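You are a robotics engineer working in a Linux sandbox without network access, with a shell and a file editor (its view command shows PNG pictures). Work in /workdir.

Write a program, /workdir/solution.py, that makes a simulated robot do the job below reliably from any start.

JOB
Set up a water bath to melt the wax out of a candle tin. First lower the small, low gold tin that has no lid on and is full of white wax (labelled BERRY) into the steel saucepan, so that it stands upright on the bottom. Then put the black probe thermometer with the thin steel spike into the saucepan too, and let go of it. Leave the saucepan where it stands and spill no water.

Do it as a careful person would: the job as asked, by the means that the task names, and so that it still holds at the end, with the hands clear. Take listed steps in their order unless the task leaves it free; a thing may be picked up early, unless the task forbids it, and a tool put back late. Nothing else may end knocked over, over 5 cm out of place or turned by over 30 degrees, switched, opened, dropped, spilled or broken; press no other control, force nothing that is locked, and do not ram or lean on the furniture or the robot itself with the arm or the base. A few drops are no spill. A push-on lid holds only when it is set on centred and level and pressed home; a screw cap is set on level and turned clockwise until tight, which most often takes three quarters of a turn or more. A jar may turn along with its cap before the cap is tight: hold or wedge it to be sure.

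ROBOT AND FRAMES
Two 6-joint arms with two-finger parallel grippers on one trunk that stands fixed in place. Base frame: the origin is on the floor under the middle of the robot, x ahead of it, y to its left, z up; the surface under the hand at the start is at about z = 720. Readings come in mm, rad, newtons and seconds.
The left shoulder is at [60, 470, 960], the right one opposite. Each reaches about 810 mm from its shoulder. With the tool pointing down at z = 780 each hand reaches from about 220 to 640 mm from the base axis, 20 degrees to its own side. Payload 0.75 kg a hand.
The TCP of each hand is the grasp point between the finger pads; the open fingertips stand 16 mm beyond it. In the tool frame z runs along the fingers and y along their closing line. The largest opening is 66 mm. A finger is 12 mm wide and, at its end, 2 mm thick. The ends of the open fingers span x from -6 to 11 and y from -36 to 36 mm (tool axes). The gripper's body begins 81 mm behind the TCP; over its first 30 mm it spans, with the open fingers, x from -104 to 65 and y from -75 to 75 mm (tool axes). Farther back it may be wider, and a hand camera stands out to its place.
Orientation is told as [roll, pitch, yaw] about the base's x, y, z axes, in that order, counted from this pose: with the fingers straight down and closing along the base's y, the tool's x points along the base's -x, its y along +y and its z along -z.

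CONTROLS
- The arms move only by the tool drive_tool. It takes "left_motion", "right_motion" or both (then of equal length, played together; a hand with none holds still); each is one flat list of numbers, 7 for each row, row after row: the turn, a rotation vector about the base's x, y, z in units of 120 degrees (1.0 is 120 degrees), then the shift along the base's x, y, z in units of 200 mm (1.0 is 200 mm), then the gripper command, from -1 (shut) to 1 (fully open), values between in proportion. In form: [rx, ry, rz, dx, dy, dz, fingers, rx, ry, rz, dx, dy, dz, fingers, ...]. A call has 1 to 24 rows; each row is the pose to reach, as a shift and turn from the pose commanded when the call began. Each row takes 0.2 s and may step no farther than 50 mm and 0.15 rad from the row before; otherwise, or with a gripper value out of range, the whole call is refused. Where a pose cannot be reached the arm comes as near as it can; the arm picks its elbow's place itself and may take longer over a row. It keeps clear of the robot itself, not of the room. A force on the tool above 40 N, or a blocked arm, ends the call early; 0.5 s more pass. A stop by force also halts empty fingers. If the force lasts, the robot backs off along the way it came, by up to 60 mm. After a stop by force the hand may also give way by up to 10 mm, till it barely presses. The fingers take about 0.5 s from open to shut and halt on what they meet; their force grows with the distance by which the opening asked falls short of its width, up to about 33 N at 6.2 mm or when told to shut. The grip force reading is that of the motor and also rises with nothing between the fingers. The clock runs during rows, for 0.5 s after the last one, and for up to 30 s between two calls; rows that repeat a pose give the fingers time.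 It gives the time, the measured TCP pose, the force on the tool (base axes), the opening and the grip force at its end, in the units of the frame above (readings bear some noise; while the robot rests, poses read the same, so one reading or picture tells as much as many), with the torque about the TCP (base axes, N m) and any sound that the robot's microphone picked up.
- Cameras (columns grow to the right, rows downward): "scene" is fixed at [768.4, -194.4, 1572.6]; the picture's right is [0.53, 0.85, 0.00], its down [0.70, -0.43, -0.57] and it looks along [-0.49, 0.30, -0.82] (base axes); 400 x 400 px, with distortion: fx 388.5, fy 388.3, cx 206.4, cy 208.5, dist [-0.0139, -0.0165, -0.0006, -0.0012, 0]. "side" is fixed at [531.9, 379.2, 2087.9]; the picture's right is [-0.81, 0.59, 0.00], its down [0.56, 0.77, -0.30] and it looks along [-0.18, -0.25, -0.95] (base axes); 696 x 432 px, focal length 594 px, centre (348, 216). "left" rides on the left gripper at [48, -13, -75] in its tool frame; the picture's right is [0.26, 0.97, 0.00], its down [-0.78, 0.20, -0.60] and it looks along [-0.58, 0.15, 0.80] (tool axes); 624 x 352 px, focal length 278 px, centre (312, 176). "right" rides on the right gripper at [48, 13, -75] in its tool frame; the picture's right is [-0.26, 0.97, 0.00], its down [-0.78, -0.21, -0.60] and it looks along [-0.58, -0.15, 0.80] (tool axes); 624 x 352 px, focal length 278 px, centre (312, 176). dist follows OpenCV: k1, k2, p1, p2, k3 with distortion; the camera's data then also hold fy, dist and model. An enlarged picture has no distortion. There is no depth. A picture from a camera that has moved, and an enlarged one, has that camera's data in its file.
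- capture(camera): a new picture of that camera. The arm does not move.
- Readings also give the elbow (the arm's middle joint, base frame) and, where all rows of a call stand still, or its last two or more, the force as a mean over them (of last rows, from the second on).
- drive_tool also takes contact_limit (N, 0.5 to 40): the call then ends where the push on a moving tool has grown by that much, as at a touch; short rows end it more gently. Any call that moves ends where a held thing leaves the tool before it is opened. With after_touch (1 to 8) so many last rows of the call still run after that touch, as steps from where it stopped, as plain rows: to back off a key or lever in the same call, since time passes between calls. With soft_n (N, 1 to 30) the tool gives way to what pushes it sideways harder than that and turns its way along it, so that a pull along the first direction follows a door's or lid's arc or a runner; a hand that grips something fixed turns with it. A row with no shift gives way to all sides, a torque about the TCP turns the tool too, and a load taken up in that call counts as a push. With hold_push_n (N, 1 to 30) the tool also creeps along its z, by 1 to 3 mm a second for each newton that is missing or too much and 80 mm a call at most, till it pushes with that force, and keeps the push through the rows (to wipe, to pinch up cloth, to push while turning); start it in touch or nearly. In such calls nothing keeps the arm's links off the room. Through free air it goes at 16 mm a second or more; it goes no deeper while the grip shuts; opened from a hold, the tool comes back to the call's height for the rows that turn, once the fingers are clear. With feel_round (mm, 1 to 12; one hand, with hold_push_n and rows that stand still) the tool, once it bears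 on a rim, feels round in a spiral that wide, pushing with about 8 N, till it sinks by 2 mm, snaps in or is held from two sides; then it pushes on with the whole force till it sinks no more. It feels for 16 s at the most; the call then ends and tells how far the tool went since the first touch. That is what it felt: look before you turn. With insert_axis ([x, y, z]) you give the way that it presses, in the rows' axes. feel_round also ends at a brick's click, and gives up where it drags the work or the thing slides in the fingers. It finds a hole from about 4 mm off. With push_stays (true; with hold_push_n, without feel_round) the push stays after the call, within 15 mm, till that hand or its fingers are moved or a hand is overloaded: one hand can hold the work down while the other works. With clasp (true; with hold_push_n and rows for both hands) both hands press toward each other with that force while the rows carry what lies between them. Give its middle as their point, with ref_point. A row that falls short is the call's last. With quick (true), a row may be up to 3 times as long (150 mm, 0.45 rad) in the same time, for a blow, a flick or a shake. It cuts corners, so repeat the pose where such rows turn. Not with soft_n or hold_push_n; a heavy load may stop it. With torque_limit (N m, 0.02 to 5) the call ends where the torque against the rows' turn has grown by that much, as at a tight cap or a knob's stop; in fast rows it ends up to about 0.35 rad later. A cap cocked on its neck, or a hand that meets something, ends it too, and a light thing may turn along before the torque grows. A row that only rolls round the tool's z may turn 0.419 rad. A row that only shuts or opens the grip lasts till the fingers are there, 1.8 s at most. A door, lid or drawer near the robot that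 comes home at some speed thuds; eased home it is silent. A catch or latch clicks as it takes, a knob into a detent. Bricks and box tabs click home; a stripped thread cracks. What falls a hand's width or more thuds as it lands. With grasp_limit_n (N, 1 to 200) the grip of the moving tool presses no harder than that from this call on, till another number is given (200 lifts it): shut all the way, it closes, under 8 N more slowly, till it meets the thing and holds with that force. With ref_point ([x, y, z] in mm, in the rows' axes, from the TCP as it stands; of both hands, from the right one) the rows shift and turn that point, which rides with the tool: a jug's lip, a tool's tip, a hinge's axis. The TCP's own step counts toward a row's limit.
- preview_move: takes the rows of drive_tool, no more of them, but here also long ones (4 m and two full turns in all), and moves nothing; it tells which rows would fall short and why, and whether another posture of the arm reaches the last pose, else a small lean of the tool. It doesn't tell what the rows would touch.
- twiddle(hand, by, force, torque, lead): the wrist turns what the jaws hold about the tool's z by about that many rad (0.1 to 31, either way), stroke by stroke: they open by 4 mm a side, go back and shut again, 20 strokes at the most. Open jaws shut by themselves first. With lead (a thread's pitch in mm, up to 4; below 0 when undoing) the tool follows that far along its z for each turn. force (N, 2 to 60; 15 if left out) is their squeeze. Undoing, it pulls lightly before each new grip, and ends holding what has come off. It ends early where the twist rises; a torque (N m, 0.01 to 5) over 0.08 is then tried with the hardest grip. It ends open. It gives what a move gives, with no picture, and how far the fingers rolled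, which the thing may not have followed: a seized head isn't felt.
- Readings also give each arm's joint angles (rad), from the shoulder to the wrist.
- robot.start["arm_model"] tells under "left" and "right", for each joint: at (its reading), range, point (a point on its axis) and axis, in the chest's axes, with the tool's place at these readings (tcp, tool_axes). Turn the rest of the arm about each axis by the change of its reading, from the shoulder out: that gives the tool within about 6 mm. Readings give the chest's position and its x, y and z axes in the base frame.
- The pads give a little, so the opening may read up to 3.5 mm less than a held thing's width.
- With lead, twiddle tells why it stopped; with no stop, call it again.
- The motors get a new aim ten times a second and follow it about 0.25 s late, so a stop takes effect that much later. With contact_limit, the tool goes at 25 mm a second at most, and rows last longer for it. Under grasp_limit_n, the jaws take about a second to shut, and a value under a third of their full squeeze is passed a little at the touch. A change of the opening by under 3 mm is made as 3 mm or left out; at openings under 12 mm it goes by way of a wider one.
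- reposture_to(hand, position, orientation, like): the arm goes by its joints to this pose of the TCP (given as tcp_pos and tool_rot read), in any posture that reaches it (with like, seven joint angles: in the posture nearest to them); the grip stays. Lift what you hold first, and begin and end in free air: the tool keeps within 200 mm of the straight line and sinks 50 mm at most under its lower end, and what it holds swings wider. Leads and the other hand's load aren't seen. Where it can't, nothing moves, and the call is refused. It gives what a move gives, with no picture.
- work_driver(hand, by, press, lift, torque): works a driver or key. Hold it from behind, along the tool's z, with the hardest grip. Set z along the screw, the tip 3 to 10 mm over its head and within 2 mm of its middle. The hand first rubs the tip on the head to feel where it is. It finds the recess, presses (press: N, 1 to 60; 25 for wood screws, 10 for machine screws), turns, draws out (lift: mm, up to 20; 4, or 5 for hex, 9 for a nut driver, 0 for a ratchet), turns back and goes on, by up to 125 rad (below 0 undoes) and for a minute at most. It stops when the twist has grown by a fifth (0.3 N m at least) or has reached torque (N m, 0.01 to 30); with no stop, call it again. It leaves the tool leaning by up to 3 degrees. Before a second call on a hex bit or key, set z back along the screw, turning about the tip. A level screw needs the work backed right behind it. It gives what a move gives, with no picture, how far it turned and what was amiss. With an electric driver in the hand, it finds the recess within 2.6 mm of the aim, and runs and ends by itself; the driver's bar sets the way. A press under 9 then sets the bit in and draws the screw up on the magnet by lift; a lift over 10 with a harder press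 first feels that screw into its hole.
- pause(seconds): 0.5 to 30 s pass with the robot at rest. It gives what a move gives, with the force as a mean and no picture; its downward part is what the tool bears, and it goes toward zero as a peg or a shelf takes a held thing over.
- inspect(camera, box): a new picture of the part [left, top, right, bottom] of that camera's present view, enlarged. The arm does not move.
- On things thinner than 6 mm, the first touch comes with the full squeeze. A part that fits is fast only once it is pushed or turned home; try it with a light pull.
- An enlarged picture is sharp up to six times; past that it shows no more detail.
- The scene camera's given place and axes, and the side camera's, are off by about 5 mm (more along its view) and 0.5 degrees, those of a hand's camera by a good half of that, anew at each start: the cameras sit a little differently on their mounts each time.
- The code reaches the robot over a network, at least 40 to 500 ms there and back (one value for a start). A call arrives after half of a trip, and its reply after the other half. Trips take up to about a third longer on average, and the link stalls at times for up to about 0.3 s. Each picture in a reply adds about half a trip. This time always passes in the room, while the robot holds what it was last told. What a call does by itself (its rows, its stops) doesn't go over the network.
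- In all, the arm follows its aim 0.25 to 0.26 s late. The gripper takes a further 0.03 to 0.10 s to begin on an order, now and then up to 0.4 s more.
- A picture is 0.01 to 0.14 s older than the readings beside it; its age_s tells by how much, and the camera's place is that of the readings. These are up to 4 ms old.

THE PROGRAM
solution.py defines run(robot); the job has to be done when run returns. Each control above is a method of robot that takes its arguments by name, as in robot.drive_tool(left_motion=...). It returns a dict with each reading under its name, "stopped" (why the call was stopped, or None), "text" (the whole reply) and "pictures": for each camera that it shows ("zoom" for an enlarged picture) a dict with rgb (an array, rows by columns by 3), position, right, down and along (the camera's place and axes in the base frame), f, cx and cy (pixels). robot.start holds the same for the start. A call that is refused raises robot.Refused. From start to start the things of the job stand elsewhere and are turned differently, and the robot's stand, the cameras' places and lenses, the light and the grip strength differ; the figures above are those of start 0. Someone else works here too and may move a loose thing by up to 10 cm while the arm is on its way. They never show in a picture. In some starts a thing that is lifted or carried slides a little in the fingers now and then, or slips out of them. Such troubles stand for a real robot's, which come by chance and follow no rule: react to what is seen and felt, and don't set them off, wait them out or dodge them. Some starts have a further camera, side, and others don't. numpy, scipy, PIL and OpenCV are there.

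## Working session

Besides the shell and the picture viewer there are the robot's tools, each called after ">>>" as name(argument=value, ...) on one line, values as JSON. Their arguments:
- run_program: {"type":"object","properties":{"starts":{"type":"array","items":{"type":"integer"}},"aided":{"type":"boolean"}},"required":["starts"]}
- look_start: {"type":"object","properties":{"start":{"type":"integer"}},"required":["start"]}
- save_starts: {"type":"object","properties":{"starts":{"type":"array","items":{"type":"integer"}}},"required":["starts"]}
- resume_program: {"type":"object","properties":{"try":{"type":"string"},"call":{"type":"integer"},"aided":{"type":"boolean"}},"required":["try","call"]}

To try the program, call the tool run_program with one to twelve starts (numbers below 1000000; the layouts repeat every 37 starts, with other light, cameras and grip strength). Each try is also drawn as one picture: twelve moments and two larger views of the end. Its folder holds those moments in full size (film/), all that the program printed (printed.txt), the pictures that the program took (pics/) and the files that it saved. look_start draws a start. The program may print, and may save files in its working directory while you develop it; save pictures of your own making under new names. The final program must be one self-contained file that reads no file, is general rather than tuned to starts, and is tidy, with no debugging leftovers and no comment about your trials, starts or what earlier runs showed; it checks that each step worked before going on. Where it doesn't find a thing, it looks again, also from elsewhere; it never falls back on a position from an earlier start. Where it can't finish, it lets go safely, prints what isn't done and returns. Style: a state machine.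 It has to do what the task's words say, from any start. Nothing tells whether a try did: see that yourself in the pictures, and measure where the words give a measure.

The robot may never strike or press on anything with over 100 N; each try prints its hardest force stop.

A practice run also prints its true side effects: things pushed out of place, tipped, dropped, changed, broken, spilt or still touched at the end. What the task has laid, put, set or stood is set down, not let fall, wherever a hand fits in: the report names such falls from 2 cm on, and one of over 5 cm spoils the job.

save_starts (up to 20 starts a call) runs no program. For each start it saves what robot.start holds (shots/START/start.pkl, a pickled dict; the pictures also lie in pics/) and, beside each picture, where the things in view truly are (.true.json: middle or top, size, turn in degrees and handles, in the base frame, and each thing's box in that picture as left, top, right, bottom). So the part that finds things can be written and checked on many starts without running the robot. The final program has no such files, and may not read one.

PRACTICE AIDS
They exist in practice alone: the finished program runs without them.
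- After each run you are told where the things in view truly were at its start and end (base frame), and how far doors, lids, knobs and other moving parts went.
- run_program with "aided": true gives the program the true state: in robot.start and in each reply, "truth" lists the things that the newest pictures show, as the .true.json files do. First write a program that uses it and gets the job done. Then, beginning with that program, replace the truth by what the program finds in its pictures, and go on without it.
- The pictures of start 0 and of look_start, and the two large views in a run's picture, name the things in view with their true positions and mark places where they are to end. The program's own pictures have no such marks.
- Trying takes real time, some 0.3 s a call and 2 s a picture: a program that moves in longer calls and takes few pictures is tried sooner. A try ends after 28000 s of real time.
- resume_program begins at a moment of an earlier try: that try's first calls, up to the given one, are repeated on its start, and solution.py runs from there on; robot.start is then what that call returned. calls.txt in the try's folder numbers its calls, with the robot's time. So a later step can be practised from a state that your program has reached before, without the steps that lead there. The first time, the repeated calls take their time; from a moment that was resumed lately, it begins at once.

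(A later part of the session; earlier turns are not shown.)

>>> run_program(starts=[133,134,135,136,137,138,139,140,141,142,143,144])

```text
start 133: the program ran to its end; ended at 161 s after 147 calls; force stops 0; side effects: none; picture: runs/033_start133/film.png
truly, at the start (base frame, mm): candle tin middle [475.0, 34.0, 738.0], turned 33.0 degrees; saucepan top [458.0, 219.0, 726.0], turned 87.0 degrees; probe thermometer middle [278.0, -90.0, 728.0], turned -170.0 degrees; saucepan middle [461.0, 291.0, 763.0], turned 87.0 degrees; thermometer hold button middle [316.0, -83.0, 738.0], slid to -0.0 (shut 0.0, open 1.0); tin lid middle [400.0, -250.0, 726.0], turned -90.0 degrees; crumpled tissue middle [605.0, 74.0, 729.0], its own corners [[578.0, 110.0, 726.0], [584.0, 47.0, 720.0], [632.0, 44.0, 720.0], [626.0, 99.0, 721.0]], 61% lying open; scale power button middle [707.0, -83.0, 744.0], slid to -0.0 (shut 0.0, open 1.0); lighter middle [694.0, 118.0, 726.0], turned -60.0 degrees; scale tare button middle [710.0, -100.0, 744.0], slid to -0.0 (shut 0.0, open 1.0); black pen middle [752.0, 260.0, 725.0], turned 111.0 degrees; scale light button middle [712.0, -117.0, 744.0], slid to -0.0 (shut 0.0, open 1.0)
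truly, at the end (base frame, mm): candle tin middle [486.0, 206.0, 744.0], turned 21.0 degrees; saucepan top [458.0, 219.0, 726.0], turned 87.0 degrees; probe thermometer middle [446.0, 218.0, 773.0], turned 61.0 degrees; saucepan middle [461.0, 291.0, 763.0], turned 87.0 degrees; thermometer hold button middle [432.0, 192.0, 800.0], slid to -0.0 (shut 0.0, open 1.0); thermometer power button middle [416.0, 164.0, 818.0], slid to -0.0 (shut 0.0, open 1.0); tin lid middle [400.0, -250.0, 726.0], turned -90.0 degrees; fresh tissue middle [579.0, -550.0, 721.0], its own corners [[530.0, -495.0, 721.0], [520.0, -594.0, 720.0], [623.0, -605.0, 720.0], [632.0, -506.0, 720.0]], 100% lying open
truly, parts that move: thermometer hold button slides from 0 (shut) to 1 (open) mm: -0 at the start, -0 to -0 on the way, -0 at the end; scale power button slides from 0 (shut) to 1 (open) mm: -0 at the start, -0 to -0 on the way, -0 at the end; scale tare button slides from 0 (shut) to 1 (open) mm: -0 at the start, -0 to -0 on the way, -0 at the end; scale light button slides from 0 (shut) to 1 (open) mm: -0 at the start, -0 to -0 on the way, -0 at the end; thermometer power button slides from 0 (shut) to 1 (open) mm: -0 at the start, -0 to -0 on the way, -0 at the end; lighter button slides from 0 (shut) to 4 (open) mm: -0 at the start, -0 to -0 on the way, -0 at the end; notebook cover turns from 0 (shut) to 178 (open) degrees: -0 at the start, -0 to -0 on the way, -0 at the end
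The candle tin is not in the fingers; looking for it again.
Done: the tin stands in the saucepan and the thermometer leans in it.
t161 surveys 2 approaches 4 grasps 4 lost search

start 134: the program ran to its end; ended at 97 s after 96 calls; force stops 0; side effects: none; picture: runs/033_start134/film.png
truly, at the start (base frame, mm): candle tin middle [473.0, -138.0, 738.0], turned 73.0 degrees; saucepan top [372.0, 61.0, 726.0], turned 80.0 degrees; probe thermometer middle [279.0, -114.0, 728.0], turned -170.0 degrees; saucepan middle [384.0, 132.0, 763.0], turned 80.0 degrees; tin lid middle [350.0, -300.0, 726.0], turned -90.0 degrees; crumpled tissue middle [555.0, 24.0, 729.0], its own corners [[528.0, 60.0, 726.0], [534.0, -3.0, 720.0], [582.0, -6.0, 720.0], [576.0, 49.0, 721.0]], 61% lying open; notebook cover middle [588.0, -340.0, 726.0], turned to -0.0 degrees (shut 0.0, open 178.0); notebook middle [588.0, -340.0, 723.0], turned -75.0 degrees; paper tissue middle [615.0, -287.0, 720.0], its own corners [[543.0, -273.0, 720.0], [597.0, -358.0, 720.0], [687.0, -301.0, 720.0], [633.0, -216.0, 720.0]], 100% lying open; scale tare button middle [660.0, -150.0, 744.0], slid to -0.0 (shut 0.0, open 1.0); scale light button middle [662.0, -167.0, 744.0], slid to -0.0 (shut 0.0, open 1.0); scale power button middle [657.0, -133.0, 744.0], slid to -0.0 (shut 0.0, open 1.0); lighter middle [644.0, 68.0, 726.0], turned -60.0 degrees; rag middle [701.0, -224.0, 730.0], its own corners [[655.0, -192.0, 724.0], [675.0, -253.0, 722.0], [739.0, -259.0, 725.0], [738.0, -193.0, 726.0]], 54% lying open
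truly, at the end (base frame, mm): candle tin middle [355.0, 36.0, 744.0], turned 89.0 degrees; saucepan top [369.0, 56.0, 726.0], turned 82.0 degrees; probe thermometer middle [377.0, 64.0, 773.0], turned 172.0 degrees; saucepan middle [379.0, 127.0, 763.0], turned 82.0 degrees; tin lid middle [350.0, -300.0, 726.0], turned -90.0 degrees; fresh tissue middle [529.0, -600.0, 721.0], its own corners [[481.0, -545.0, 721.0], [470.0, -644.0, 720.0], [573.0, -655.0, 720.0], [582.0, -555.0, 720.0]], 100% lying open; spoon middle [540.0, -485.0, 729.0], turned 6.0 degrees
truly, parts that move: notebook cover turns from 0 (shut) to 178 (open) degrees: -0 at the start, -0 to -0 on the way, -0 at the end; scale tare button slides from 0 (shut) to 1 (open) mm: -0 at the start, -0 to -0 on the way, -0 at the end; scale light button slides from 0 (shut) to 1 (open) mm: -0 at the start, -0 to -0 on the way, -0 at the end; scale power button slides from 0 (shut) to 1 (open) mm: -0 at the start, -0 to -0 on the way, -0 at the end; thermometer power button slides from 0 (shut) to 1 (open) mm: -0 at the start, -0 to -0 on the way, -0 at the end; thermometer hold button slides from 0 (shut) to 1 (open) mm: -0 at the start, -0 to -0 on the way, -0 at the end; lighter button slides from 0 (shut) to 4 (open) mm: -0 at the start, -0 to -0 on the way, -0 at the end
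Done: the tin stands in the saucepan and the thermometer leans in it.
t97 surveys 1 approaches 2 grasps 2

start 135: the program ran to its end; ended at 160 s after 136 calls; force stops 0; side effects: none; picture: runs/033_start135/film.png
truly, at the start (base frame, mm): candle tin middle [322.0, -79.0, 738.0], turned -91.0 degrees; saucepan top [405.0, 173.0, 726.0], turned 3.0 degrees; probe thermometer middle [469.0, -50.0, 728.0], turned 129.0 degrees; saucepan middle [477.0, 176.0, 763.0], turned 3.0 degrees; tin lid middle [400.0, -300.0, 726.0], turned -90.0 degrees; crumpled tissue middle [605.0, 24.0, 729.0], its own corners [[578.0, 60.0, 726.0], [584.0, -3.0, 720.0], [632.0, -6.0, 720.0], [626.0, 49.0, 721.0]], 61% lying open
truly, at the end (base frame, mm): candle tin middle [382.0, 172.0, 744.0], turned -95.0 degrees; saucepan top [405.0, 173.0, 726.0], turned 3.0 degrees; probe thermometer middle [418.0, 181.0, 773.0], turned -86.0 degrees; saucepan middle [477.0, 176.0, 763.0], turned 3.0 degrees; thermometer power button middle [414.0, 243.0, 818.0], slid to -0.0 (shut 0.0, open 1.0); thermometer hold button middle [416.0, 210.0, 800.0], slid to -0.0 (shut 0.0, open 1.0); tin lid middle [400.0, -300.0, 726.0], turned -90.0 degrees
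truly, parts that move: thermometer hold button slides from 0 (shut) to 1 (open) mm: -0 at the start, -0 to -0 on the way, -0 at the end; thermometer power button slides from 0 (shut) to 1 (open) mm: -0 at the start, -0 to -0 on the way, -0 at the end; scale power button slides from 0 (shut) to 1 (open) mm: -0 at the start, -0 to -0 on the way, -0 at the end; scale tare button slides from 0 (shut) to 1 (open) mm: -0 at the start, -0 to -0 on the way, -0 at the end; scale light button slides from 0 (shut) to 1 (open) mm: -0 at the start, -0 to -0 on the way, -0 at the end; notebook cover turns from 0 (shut) to 178 (open) degrees: -0 at the start, -0 to -0 on the way, -0 at the end; lighter button slides from 0 (shut) to 4 (open) mm: -0 at the start, -0 to -0 on the way, -0 at the end; gas knob turns from 0 (shut) to -120 (open) degrees: -0 at the start, -0 to -0 on the way, -0 at the end
Done: the tin stands in the saucepan and the thermometer leans in it.
t160 surveys 1 approaches 4 grasps 3

start 136: the program ran to its end; ended at 204 s after 155 calls; force stops 0; side effects: none; picture: runs/033_start136/film.png
truly, at the start (base frame, mm): candle tin middle [569.0, -160.0, 738.0], turned 152.0 degrees; saucepan top [577.0, 238.0, 726.0], turned -178.0 degrees; probe thermometer middle [327.0, -246.0, 728.0], turned -106.0 degrees; saucepan middle [505.0, 235.0, 763.0], turned -178.0 degrees; thermometer power button middle [347.0, -173.0, 738.0], slid to -0.0 (shut 0.0, open 1.0); thermometer hold button middle [337.0, -209.0, 738.0], slid to -0.0 (shut 0.0, open 1.0); tin lid middle [450.0, -300.0, 726.0], turned -90.0 degrees; crumpled tissue middle [655.0, 24.0, 729.0], its own corners [[628.0, 60.0, 726.0], [634.0, -3.0, 720.0], [682.0,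 -6.0, 720.0], [676.0, 49.0, 721.0]], 61% lying open
truly, at the end (base frame, mm): candle tin middle [558.0, 266.0, 744.0], turned 167.0 degrees; saucepan top [574.0, 239.0, 726.0], turned -177.0 degrees; probe thermometer middle [573.0, 227.0, 773.0], turned 27.0 degrees; saucepan middle [503.0, 236.0, 763.0], turned -177.0 degrees; tin lid middle [450.0, -300.0, 726.0], turned -90.0 degrees; thermometer power button middle [517.0, 201.0, 818.0], slid to -0.0 (shut 0.0, open 1.0); thermometer hold button middle [546.0, 215.0, 800.0], slid to -0.0 (shut 0.0, open 1.0)
truly, parts that move: thermometer power button slides from 0 (shut) to 1 (open) mm: -0 at the start, -0 to -0 on the way, -0 at the end; thermometer hold button slides from 0 (shut) to 1 (open) mm: -0 at the start, -0 to -0 on the way, -0 at the end; scale tare button slides from 0 (shut) to 1 (open) mm: -0 at the start, -0 to -0 on the way, -0 at the end; scale light button slides from 0 (shut) to 1 (open) mm: -0 at the start, -0 to -0 on the way, -0 at the end; scale power button slides from 0 (shut) to 1 (open) mm: -0 at the start, -0 to -0 on the way, -0 at the end; notebook cover turns from 0 (shut) to 178 (open) degrees: -0 at the start, -0 to -0 on the way, -0 at the end; lighter button slides from 0 (shut) to 4 (open) mm: -0 at the start, -0 to -0 on the way, -0 at the end; gas knob turns from 0 (shut) to -120 (open) degrees: -0 at the start, -0 to -0 on the way, -0 at the end
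Done: the tin stands in the saucepan and the thermometer leans in it.
t204 surveys 1 approaches 4 grasps 4

start 137: the program ran to its end; ended at 317 s after 277 calls; force stops 0; side effects: none; picture: runs/033_start137/film.png
truly, at the start (base frame, mm): candle tin middle [480.0, -79.0, 738.0], turned 73.0 degrees; saucepan top [296.0, 217.0, 726.0], turned 17.0 degrees; probe thermometer middle [229.0, -46.0, 728.0], turned 140.0 degrees; saucepan middle [365.0, 238.0, 763.0], turned 17.0 degrees; tin lid middle [350.0, -300.0, 726.0], turned -90.0 degrees; crumpled tissue middle [555.0, 24.0, 729.0], its own corners [[528.0, 60.0, 726.0], [534.0, -3.0, 720.0], [582.0, -6.0, 720.0], [576.0, 49.0, 721.0]], 61% lying open; scale power button middle [657.0, -133.0, 744.0], slid to -0.0 (shut 0.0, open 1.0); scale tare button middle [659.0, -150.0, 744.0], slid to -0.0 (shut 0.0, open 1.0); scale light button middle [662.0, -167.0, 744.0], slid to -0.0 (shut 0.0, open 1.0); black pen middle [702.0, 210.0, 725.0], turned 111.0 degrees; lighter middle [644.0, 68.0, 726.0], turned -60.0 degrees; lighter button middle [667.0, 40.0, 726.0], slid to -0.0 (shut 0.0, open 4.0); gas knob middle [543.0, 558.0, 644.0], turned to -0.0 degrees (shut 0.0, open -120.0); paper tissue middle [615.0, -287.0, 720.0], its own corners [[543.0, -274.0, 720.0], [597.0, -358.0, 720.0], [686.0, -301.0, 720.0], [633.0, -217.0, 720.0]], 100% lying open; pen cap middle [781.0, 299.0, 724.0], turned -153.0 degrees; tin lid middle [771.0, 175.0, 769.0], turned -96.0 degrees
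truly, at the end (base frame, mm): candle tin middle [296.0, 242.0, 744.0], turned 122.0 degrees; saucepan top [296.0, 217.0, 726.0], turned 17.0 degrees; probe thermometer middle [291.0, 201.0, 773.0], turned 7.0 degrees; saucepan middle [365.0, 238.0, 763.0], turned 17.0 degrees; thermometer power button middle [229.0, 194.0, 818.0], slid to -0.0 (shut 0.0, open 1.0); thermometer hold button middle [261.0, 198.0, 800.0], slid to -0.0 (shut 0.0, open 1.0); tin lid middle [350.0, -300.0, 726.0], turned -90.0 degrees; spoon middle [540.0, -485.0, 729.0], turned 6.0 degrees; fresh tissue middle [529.0, -600.0, 721.0], its own corners [[480.0, -545.0, 721.0], [470.0, -644.0, 720.0], [573.0, -655.0, 720.0], [582.0, -556.0, 720.0]], 100% lying open
truly, parts that move: scale power button slides from 0 (shut) to 1 (open) mm: -0 at the start, -0 to -0 on the way, -0 at the end; scale tare button slides from 0 (shut) to 1 (open) mm: -0 at the start, -0 to -0 on the way, -0 at the end; scale light button slides from 0 (shut) to 1 (open) mm: -0 at the start, -0 to -0 on the way, -0 at the end; lighter button slides from 0 (shut) to 4 (open) mm: -0 at the start, -0 to -0 on the way, -0 at the end; gas knob turns from 0 (shut) to -120 (open) degrees: -0 at the start, -0 to -0 on the way, -0 at the end; thermometer power button slides from 0 (shut) to 1 (open) mm: -0 at the start, -0 to -0 on the way, -0 at the end; thermometer hold button slides from 0 (shut) to 1 (open) mm: -0 at the start, -0 to -0 on the way, -0 at the end; notebook cover turns from 0 (shut) to 178 (open) degrees: -0 at the start, -0 to -0 on the way, -0 at the end
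The candle tin is not in the fingers; looking for it again.
Done: the tin stands in the saucepan and the thermometer leans in it.
t317 surveys 3 approaches 9 grasps 8 put_back put_back lost search put_back

start 138: the program ran to its end; ended at 176 s after 156 calls; force stops 0; side effects: none; picture: runs/033_start138/film.png
truly, at the start (base frame, mm): candle tin middle [425.0, -74.0, 738.0], turned 85.0 degrees; saucepan top [386.0, 107.0, 726.0], turned 148.0 degrees; probe thermometer middle [292.0, -154.0, 728.0], turned 109.0 degrees; saucepan middle [325.0, 145.0, 763.0], turned 148.0 degrees; tin lid middle [350.0, -350.0, 726.0], turned -90.0 degrees; spoon middle [540.0, -535.0, 729.0], turned 6.0 degrees; notebook cover middle [588.0, -390.0, 726.0], turned to -0.0 degrees (shut 0.0, open 178.0); notebook middle [588.0, -390.0, 723.0], turned -75.0 degrees; fresh tissue middle [529.0, -650.0, 721.0], its own corners [[481.0, -595.0, 721.0], [470.0, -694.0, 720.0], [573.0, -705.0, 720.0], [582.0, -605.0, 720.0]], 100% lying open; crumpled tissue middle [555.0, -26.0, 729.0], its own corners [[528.0, 10.0, 726.0], [534.0, -53.0, 720.0], [582.0, -56.0, 720.0], [576.0, -1.0, 721.0]], 61% lying open; paper tissue middle [615.0, -337.0, 720.0], its own corners [[543.0, -323.0, 720.0], [597.0, -408.0, 720.0], [687.0, -351.0, 720.0], [633.0, -266.0, 720.0]], 100% lying open; tin lid middle [695.0, -650.0, 769.0], turned -50.0 degrees; tin lid middle [745.0, -565.0, 769.0], turned -90.0 degrees; lighter middle [644.0, 18.0, 726.0], turned -60.0 degrees
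truly, at the end (base frame, mm): candle tin middle [363.0, 97.0, 744.0], turned 55.0 degrees; saucepan top [386.0, 107.0, 726.0], turned 148.0 degrees; probe thermometer middle [395.0, 120.0, 773.0], turned -62.0 degrees; saucepan middle [325.0, 145.0, 763.0], turned 148.0 degrees; tin lid middle [350.0, -350.0, 726.0], turned -90.0 degrees; thermometer power button middle [365.0, 174.0, 818.0], slid to -0.0 (shut 0.0, open 1.0); thermometer hold button middle [381.0, 145.0, 800.0], slid to -0.0 (shut 0.0, open 1.0); spoon middle [540.0, -535.0, 729.0], turned 6.0 degrees; fresh tissue middle [529.0, -650.0, 721.0], its own corners [[481.0, -595.0, 721.0], [470.0, -694.0, 720.0], [573.0, -705.0, 720.0], [582.0, -605.0, 720.0]], 100% lying open; notebook cover middle [588.0, -390.0, 726.0], turned to -0.0 degrees (shut 0.0, open 178.0); notebook middle [588.0, -390.0, 723.0], turned -75.0 degrees
truly, parts that move: notebook cover turns from 0 (shut) to 178 (open) degrees: -0 at the start, -0 to -0 on the way, -0 at the end; thermometer power button slides from 0 (shut) to 1 (open) mm: -0 at the start, -0 to -0 on the way, -0 at the end; thermometer hold button slides from 0 (shut) to 1 (open) mm: -0 at the start, -0 to -0 on the way, -0 at the end; scale power button slides from 0 (shut) to 1 (open) mm: -0 at the start, -0 to -0 on the way, -0 at the end; scale tare button slides from 0 (shut) to 1 (open) mm: -0 at the start, -0 to -0 on the way, -0 at the end; scale light button slides from 0 (shut) to 1 (open) mm: -0 at the start, -0 to -0 on the way, -0 at the end; lighter button slides from 0 (shut) to 4 (open) mm: -0 at the start, -0 to -0 on the way, -0 at the end; gas knob turns from 0 (shut) to -120 (open) degrees: -0 at the start, -0 to -0 on the way, -0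 at the end
Done: the tin stands in the saucepan and the thermometer leans in it.
t176 surveys 1 approaches 4 grasps 4

start 139: the program ran to its end; ended at 191 s after 157 calls; force stops 0; side effects: none; picture: runs/033_start139/film.png
truly, at the start (base frame, mm): candle tin middle [324.0, -179.0, 738.0], turned 1.0 degrees; saucepan top [308.0, 141.0, 726.0], turned 60.0 degrees; probe thermometer middle [431.0, -333.0, 728.0], turned -75.0 degrees; saucepan middle [344.0, 203.0, 763.0], turned 60.0 degrees; crumpled tissue middle [555.0, 24.0, 729.0], its own corners [[528.0, 60.0, 726.0], [534.0, -3.0, 720.0], [582.0, -6.0, 720.0], [576.0, 49.0, 721.0]], 61% lying open; tin lid middle [350.0, -300.0, 726.0], turned -90.0 degrees; lighter middle [644.0, 68.0, 726.0], turned -60.0 degrees
truly, at the end (base frame, mm): candle tin middle [282.0, 141.0, 744.0], turned -45.0 degrees; saucepan top [308.0, 141.0, 726.0], turned 60.0 degrees; probe thermometer middle [317.0, 151.0, 773.0], turned -73.0 degrees; saucepan middle [344.0, 203.0, 763.0], turned 60.0 degrees; thermometer power button middle [297.0, 210.0, 818.0], slid to -0.0 (shut 0.0, open 1.0); tin lid middle [350.0, -300.0, 726.0], turned -90.0 degrees; thermometer hold button middle [307.0, 179.0, 800.0], slid to -0.0 (shut 0.0, open 1.0); spoon middle [540.0, -485.0, 729.0], turned 6.0 degrees; fresh tissue middle [529.0, -600.0, 721.0], its own corners [[480.0, -545.0, 721.0], [470.0, -644.0, 720.0], [573.0, -655.0, 720.0], [582.0, -556.0, 720.0]], 100% lying open; notebook cover middle [588.0, -340.0, 726.0], turned to -0.0 degrees (shut 0.0, open 178.0); notebook middle [588.0, -340.0, 723.0], turned -76.0 degrees
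truly, parts that move: thermometer power button slides from 0 (shut) to 1 (open) mm: -0 at the start, -0 to -0 on the way, -0 at the end; thermometer hold button slides from 0 (shut) to 1 (open) mm: -0 at the start, -0 to -0 on the way, -0 at the end; notebook cover turns from 0 (shut) to 178 (open) degrees: -0 at the start, -0 to -0 on the way, -0 at the end; scale tare button slides from 0 (shut) to 1 (open) mm: -0 at the start, -0 to -0 on the way, -0 at the end; scale power button slides from 0 (shut) to 1 (open) mm: -0 at the start, -0 to -0 on the way, -0 at the end; scale light button slides from 0 (shut) to 1 (open) mm: -0 at the start, -0 to -0 on the way, -0 at the end
Done: the tin stands in the saucepan and the thermometer leans in it.
t191 surveys 1 approaches 5 grasps 4

start 140: the program ran to its end; ended at 136 s after 119 calls; force stops 0; side effects: none; picture: runs/033_start140/film.png
truly, at the start (base frame, mm): candle tin middle [536.0, -111.0, 738.0], turned 146.0 degrees; saucepan top [418.0, 238.0, 726.0], turned -91.0 degrees; probe thermometer middle [337.0, -158.0, 728.0], turned -96.0 degrees; saucepan middle [417.0, 166.0, 763.0], turned -91.0 degrees; thermometer power button middle [346.0, -82.0, 738.0], slid to -0.0 (shut 0.0, open 1.0); thermometer hold button middle [342.0, -119.0, 738.0], slid to -0.0 (shut 0.0, open 1.0); tin lid middle [400.0, -300.0, 726.0], turned -90.0 degrees; crumpled tissue middle [605.0, 24.0, 729.0], its own corners [[578.0, 60.0, 726.0], [584.0, -3.0, 720.0], [632.0, -6.0, 720.0], [626.0, 49.0, 721.0]], 61% lying open; scale power button middle [707.0, -133.0, 744.0], slid to -0.0 (shut 0.0, open 1.0)
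truly, at the end (base frame, mm): candle tin middle [416.0, 265.0, 744.0], turned 117.0 degrees; saucepan top [418.0, 238.0, 726.0], turned -90.0 degrees; probe thermometer middle [410.0, 223.0, 773.0], turned -2.0 degrees; saucepan middle [417.0, 166.0, 763.0], turned -90.0 degrees; thermometer power button middle [348.0, 226.0, 818.0], slid to -0.0 (shut 0.0, open 1.0); thermometer hold button middle [381.0, 225.0, 800.0], slid to -0.0 (shut 0.0, open 1.0); tin lid middle [400.0, -300.0, 726.0], turned -90.0 degrees
truly, parts that move: thermometer power button slides from 0 (shut) to 1 (open) mm: -0 at the start, -0 to -0 on the way, -0 at the end; thermometer hold button slides from 0 (shut) to 1 (open) mm: -0 at the start, -0 to -0 on the way, -0 at the end; scale power button slides from 0 (shut) to 1 (open) mm: -0 at the start, -0 to -0 on the way, -0 at the end; scale tare button slides from 0 (shut) to 1 (open) mm: -0 at the start, -0 to -0 on the way, -0 at the end; scale light button slides from 0 (shut) to 1 (open) mm: -0 at the start, -0 to -0 on the way, -0 at the end; notebook cover turns from 0 (shut) to 178 (open) degrees: -0 at the start, -0 to -0 on the way, -0 at the end; lighter button slides from 0 (shut) to 4 (open) mm: -0 at the start, -0 to -0 on the way, -0 at the end
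Done: the tin stands in the saucepan and the thermometer leans in it.
t136 surveys 1 approaches 3 grasps 3

start 141: the program ran to its end; ended at 339 s after 262 calls; force stops 0; side effects: none; picture: runs/033_start141/film.png
truly, at the start (base frame, mm): candle tin middle [428.0, -106.0, 738.0], turned 74.0 degrees; saucepan top [341.0, 191.0, 726.0], turned 2.0 degrees; probe thermometer middle [502.0, -118.0, 728.0], turned 85.0 degrees; saucepan middle [413.0, 193.0, 763.0], turned 2.0 degrees; tin lid middle [350.0, -300.0, 726.0], turned -90.0 degrees; crumpled tissue middle [555.0, 24.0, 729.0], its own corners [[528.0, 60.0, 726.0], [534.0, -3.0, 720.0], [582.0, -6.0, 720.0], [576.0, 49.0, 721.0]], 61% lying open
truly, at the end (base frame, mm): candle tin middle [342.0, 219.0, 744.0], turned 37.0 degrees; saucepan top [341.0, 191.0, 726.0], turned 2.0 degrees; probe thermometer middle [333.0, 182.0, 773.0], turned -4.0 degrees; saucepan middle [413.0, 193.0, 763.0], turned 2.0 degrees; thermometer power button middle [271.0, 187.0, 818.0], slid to -0.0 (shut 0.0, open 1.0); thermometer hold button middle [304.0, 185.0, 800.0], slid to -0.0 (shut 0.0, open 1.0); tin lid middle [350.0, -300.0, 726.0], turned -90.0 degrees; spoon middle [540.0, -485.0, 729.0], turned 6.0 degrees; fresh tissue middle [529.0, -600.0, 721.0], its own corners [[481.0, -545.0, 721.0], [470.0, -644.0, 720.0], [573.0, -655.0, 720.0], [582.0, -555.0, 720.0]], 100% lying open
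truly, parts that move: thermometer hold button slides from 0 (shut) to 1 (open) mm: -0 at the start, -0 to -0 on the way, -0 at the end; thermometer power button slides from 0 (shut) to 1 (open) mm: -0 at the start, -0 to -0 on the way, -0 at the end; scale power button slides from 0 (shut) to 1 (open) mm: -0 at the start, -0 to -0 on the way, -0 at the end; scale tare button slides from 0 (shut) to 1 (open) mm: -0 at the start, -0 to -0 on the way, -0 at the end; scale light button slides from 0 (shut) to 1 (open) mm: -0 at the start, -0 to -0 on the way, -0 at the end; notebook cover turns from 0 (shut) to 178 (open) degrees: -0 at the start, -0 to -0 on the way, -0 at the end; lighter button slides from 0 (shut) to 4 (open) mm: -0 at the start, -0 to -0 on the way, -0 at the end; gas knob turns from 0 (shut) to -120 (open) degrees: -0 at the start, -0 to -0 on the way, -0 at the end
The candle tin is not in the fingers; looking for it again.
The candle tin is not in the fingers; looking for it again.
Done: the tin stands in the saucepan and the thermometer leans in it.
t339 surveys 4 approaches 8 grasps 7 lost search put_back lost search

start 142: the program ran to its end; ended at 184 s after 163 calls; force stops 0; side effects: none; picture: runs/033_start142/film.png
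truly, at the start (base frame, mm): candle tin middle [379.0, -69.0, 738.0], turned -81.0 degrees; saucepan top [409.0, 184.0, 726.0], turned 135.0 degrees; probe thermometer middle [546.0, -64.0, 728.0], turned 16.0 degrees; saucepan middle [358.0, 235.0, 763.0], turned 135.0 degrees; tin lid middle [400.0, -250.0, 726.0], turned -90.0 degrees; crumpled tissue middle [605.0, 74.0, 729.0], its own corners [[578.0, 110.0, 726.0], [584.0, 47.0, 720.0], [632.0, 44.0, 720.0], [626.0, 99.0, 721.0]], 61% lying open
truly, at the end (base frame, mm): candle tin middle [396.0, 209.0, 744.0], turned -125.0 degrees; saucepan top [409.0, 184.0, 726.0], turned 135.0 degrees; probe thermometer middle [410.0, 167.0, 773.0], turned 27.0 degrees; saucepan middle [358.0, 235.0, 763.0], turned 135.0 degrees; thermometer power button middle [353.0, 142.0, 818.0], slid to -0.0 (shut 0.0, open 1.0); thermometer hold button middle [382.0, 157.0, 800.0], slid to -0.0 (shut 0.0, open 1.0); tin lid middle [400.0, -250.0, 726.0], turned -90.0 degrees; fresh tissue middle [579.0, -550.0, 721.0], its own corners [[530.0, -495.0, 721.0], [520.0, -594.0, 720.0], [623.0, -605.0, 720.0], [632.0, -506.0, 720.0]], 100% lying open
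truly, parts that move: thermometer power button slides from 0 (shut) to 1 (open) mm: -0 at the start, -0 to -0 on the way, -0 at the end; thermometer hold button slides from 0 (shut) to 1 (open) mm: -0 at the start, -0 to -0 on the way, -0 at the end; scale power button slides from 0 (shut) to 1 (open) mm: -0 at the start, -0 to -0 on the way, -0 at the end; scale tare button slides from 0 (shut) to 1 (open) mm: -0 at the start, -0 to -0 on the way, -0 at the end; scale light button slides from 0 (shut) to 1 (open) mm: -0 at the start, -0 to -0 on the way, -0 at the end; notebook cover turns from 0 (shut) to 178 (open) degrees: -0 at the start, -0 to -0 on the way, -0 at the end
Done: the tin stands in the saucepan and the thermometer leans in it.
t184 surveys 1 approaches 4 grasps 4

start 143: the program ran to its end; ended at 207 s after 169 calls; force stops 0; side effects: none; picture: runs/033_start143/film.png
truly, at the start (base frame, mm): candle tin middle [348.0, -43.0, 738.0], turned -62.0 degrees; saucepan top [439.0, 167.0, 726.0], turned 107.0 degrees; probe thermometer middle [246.0, -186.0, 728.0], turned -119.0 degrees; saucepan middle [418.0, 236.0, 763.0], turned 107.0 degrees; tin lid middle [400.0, -250.0, 726.0], turned -90.0 degrees; crumpled tissue middle [605.0, 74.0, 729.0], its own corners [[578.0, 110.0, 726.0], [584.0, 47.0, 720.0], [632.0, 44.0, 720.0], [626.0, 99.0, 721.0]], 61% lying open
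truly, at the end (base frame, mm): candle tin middle [449.0, 147.0, 744.0], turned -62.0 degrees; saucepan top [439.0, 167.0, 726.0], turned 107.0 degrees; probe thermometer middle [426.0, 177.0, 773.0], turned 24.0 degrees; saucepan middle [418.0, 236.0, 763.0], turned 107.0 degrees; thermometer power button middle [370.0, 152.0, 819.0], slid to -0.0 (shut 0.0, open 1.0); tin lid middle [400.0, -250.0, 726.0], turned -90.0 degrees; thermometer hold button middle [399.0, 165.0, 800.0], slid to -0.0 (shut 0.0, open 1.0); fresh tissue middle [579.0, -550.0, 721.0], its own corners [[530.0, -495.0, 721.0], [520.0, -594.0, 720.0], [623.0, -605.0, 720.0], [632.0, -506.0, 720.0]], 100% lying open
truly, parts that move: thermometer power button slides from 0 (shut) to 1 (open) mm: -0 at the start, -0 to -0 on the way, -0 at the end; thermometer hold button slides from 0 (shut) to 1 (open) mm: -0 at the start, -0 to -0 on the way, -0 at the end; scale power button slides from 0 (shut) to 1 (open) mm: -0 at the start, -0 to -0 on the way, -0 at the end; scale tare button slides from 0 (shut) to 1 (open) mm: -0 at the start, -0 to -0 on the way, -0 at the end; scale light button slides from 0 (shut) to 1 (open) mm: -0 at the start, -0 to -0 on the way, -0 at the end; notebook cover turns from 0 (shut) to 178 (open) degrees: -0 at the start, -0 to -0 on the way, -0 at the end
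Done: the tin stands in the saucepan and the thermometer leans in it.
t207 surveys 2 approaches 4 grasps 4 search put_back

start 144: the program ran to its end; ended at 128 s after 118 calls; force stops 0; side effects: none; picture: runs/033_start144/film.png
truly, at the start (base frame, mm): candle tin middle [269.0, 28.0, 738.0], turned -48.0 degrees; saucepan top [341.0, 222.0, 726.0], turned 88.0 degrees; probe thermometer middle [430.0, -168.0, 728.0], turned -83.0 degrees; saucepan middle [344.0, 294.0, 763.0], turned 88.0 degrees; tin lid middle [350.0, -250.0, 726.0], turned -90.0 degrees; crumpled tissue middle [555.0, 74.0, 729.0], its own corners [[528.0, 110.0, 726.0], [534.0, 47.0, 720.0], [582.0, 44.0, 720.0], [576.0, 99.0, 721.0]], 61% lying open; scale power button middle [657.0, -83.0, 744.0], slid to -0.0 (shut 0.0, open 1.0); scale tare button middle [660.0, -100.0, 744.0], slid to -0.0 (shut 0.0, open 1.0); scale light button middle [662.0, -117.0, 744.0], slid to -0.0 (shut 0.0, open 1.0); paper tissue middle [615.0, -237.0, 720.0], its own corners [[543.0, -223.0, 720.0], [597.0, -308.0, 720.0], [687.0, -251.0, 720.0], [633.0, -166.0, 720.0]], 100% lying open; lighter middle [644.0, 118.0, 726.0], turned -60.0 degrees; notebook cover middle [588.0, -290.0, 726.0], turned to -0.0 degrees (shut 0.0, open 178.0); notebook middle [588.0, -290.0, 723.0], turned -75.0 degrees; wooden stick middle [734.0, 3.0, 765.0], turned -108.0 degrees
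truly, at the end (base frame, mm): candle tin middle [340.0, 254.0, 744.0], turned -45.0 degrees; saucepan top [341.0, 222.0, 726.0], turned 88.0 degrees; probe thermometer middle [334.0, 214.0, 773.0], turned 2.0 degrees; saucepan middle [344.0, 294.0, 763.0], turned 88.0 degrees; thermometer power button middle [272.0, 212.0, 818.0], slid to -0.0 (shut 0.0, open 1.0); thermometer hold button middle [305.0, 213.0, 800.0], slid to -0.0 (shut 0.0, open 1.0); tin lid middle [350.0, -250.0, 726.0], turned -90.0 degrees; fresh tissue middle [529.0, -550.0, 721.0], its own corners [[481.0, -495.0, 721.0], [470.0, -594.0, 720.0], [573.0, -605.0, 720.0], [582.0, -505.0, 720.0]], 100% lying open; spoon middle [540.0, -435.0, 729.0], turned 6.0 degrees
truly, parts that move: scale power button slides from 0 (shut) to 1 (open) mm: -0 at the start, -0 to -0 on the way, -0 at the end; scale tare button slides from 0 (shut) to 1 (open) mm: -0 at the start, -0 to -0 on the way, -0 at the end; scale light button slides from 0 (shut) to 1 (open) mm: -0 at the start, -0 to -0 on the way, -0 at the end; notebook cover turns from 0 (shut) to 178 (open) degrees: -0 at the start, -0 to -0 on the way, -0 at the end; thermometer power button slides from 0 (shut) to 1 (open) mm: -0 at the start, -0 to -0 on the way, -0 at the end; thermometer hold button slides from 0 (shut) to 1 (open) mm: -0 at the start, -0 to -0 on the way, -0 at the end; gas knob turns from 0 (shut) to -120 (open) degrees: -0 at the start, -0 to -0 on the way, -0 at the end
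Done: the tin stands in the saucepan and the thermometer leans in it.
t128 surveys 1 approaches 3 grasps 3
```

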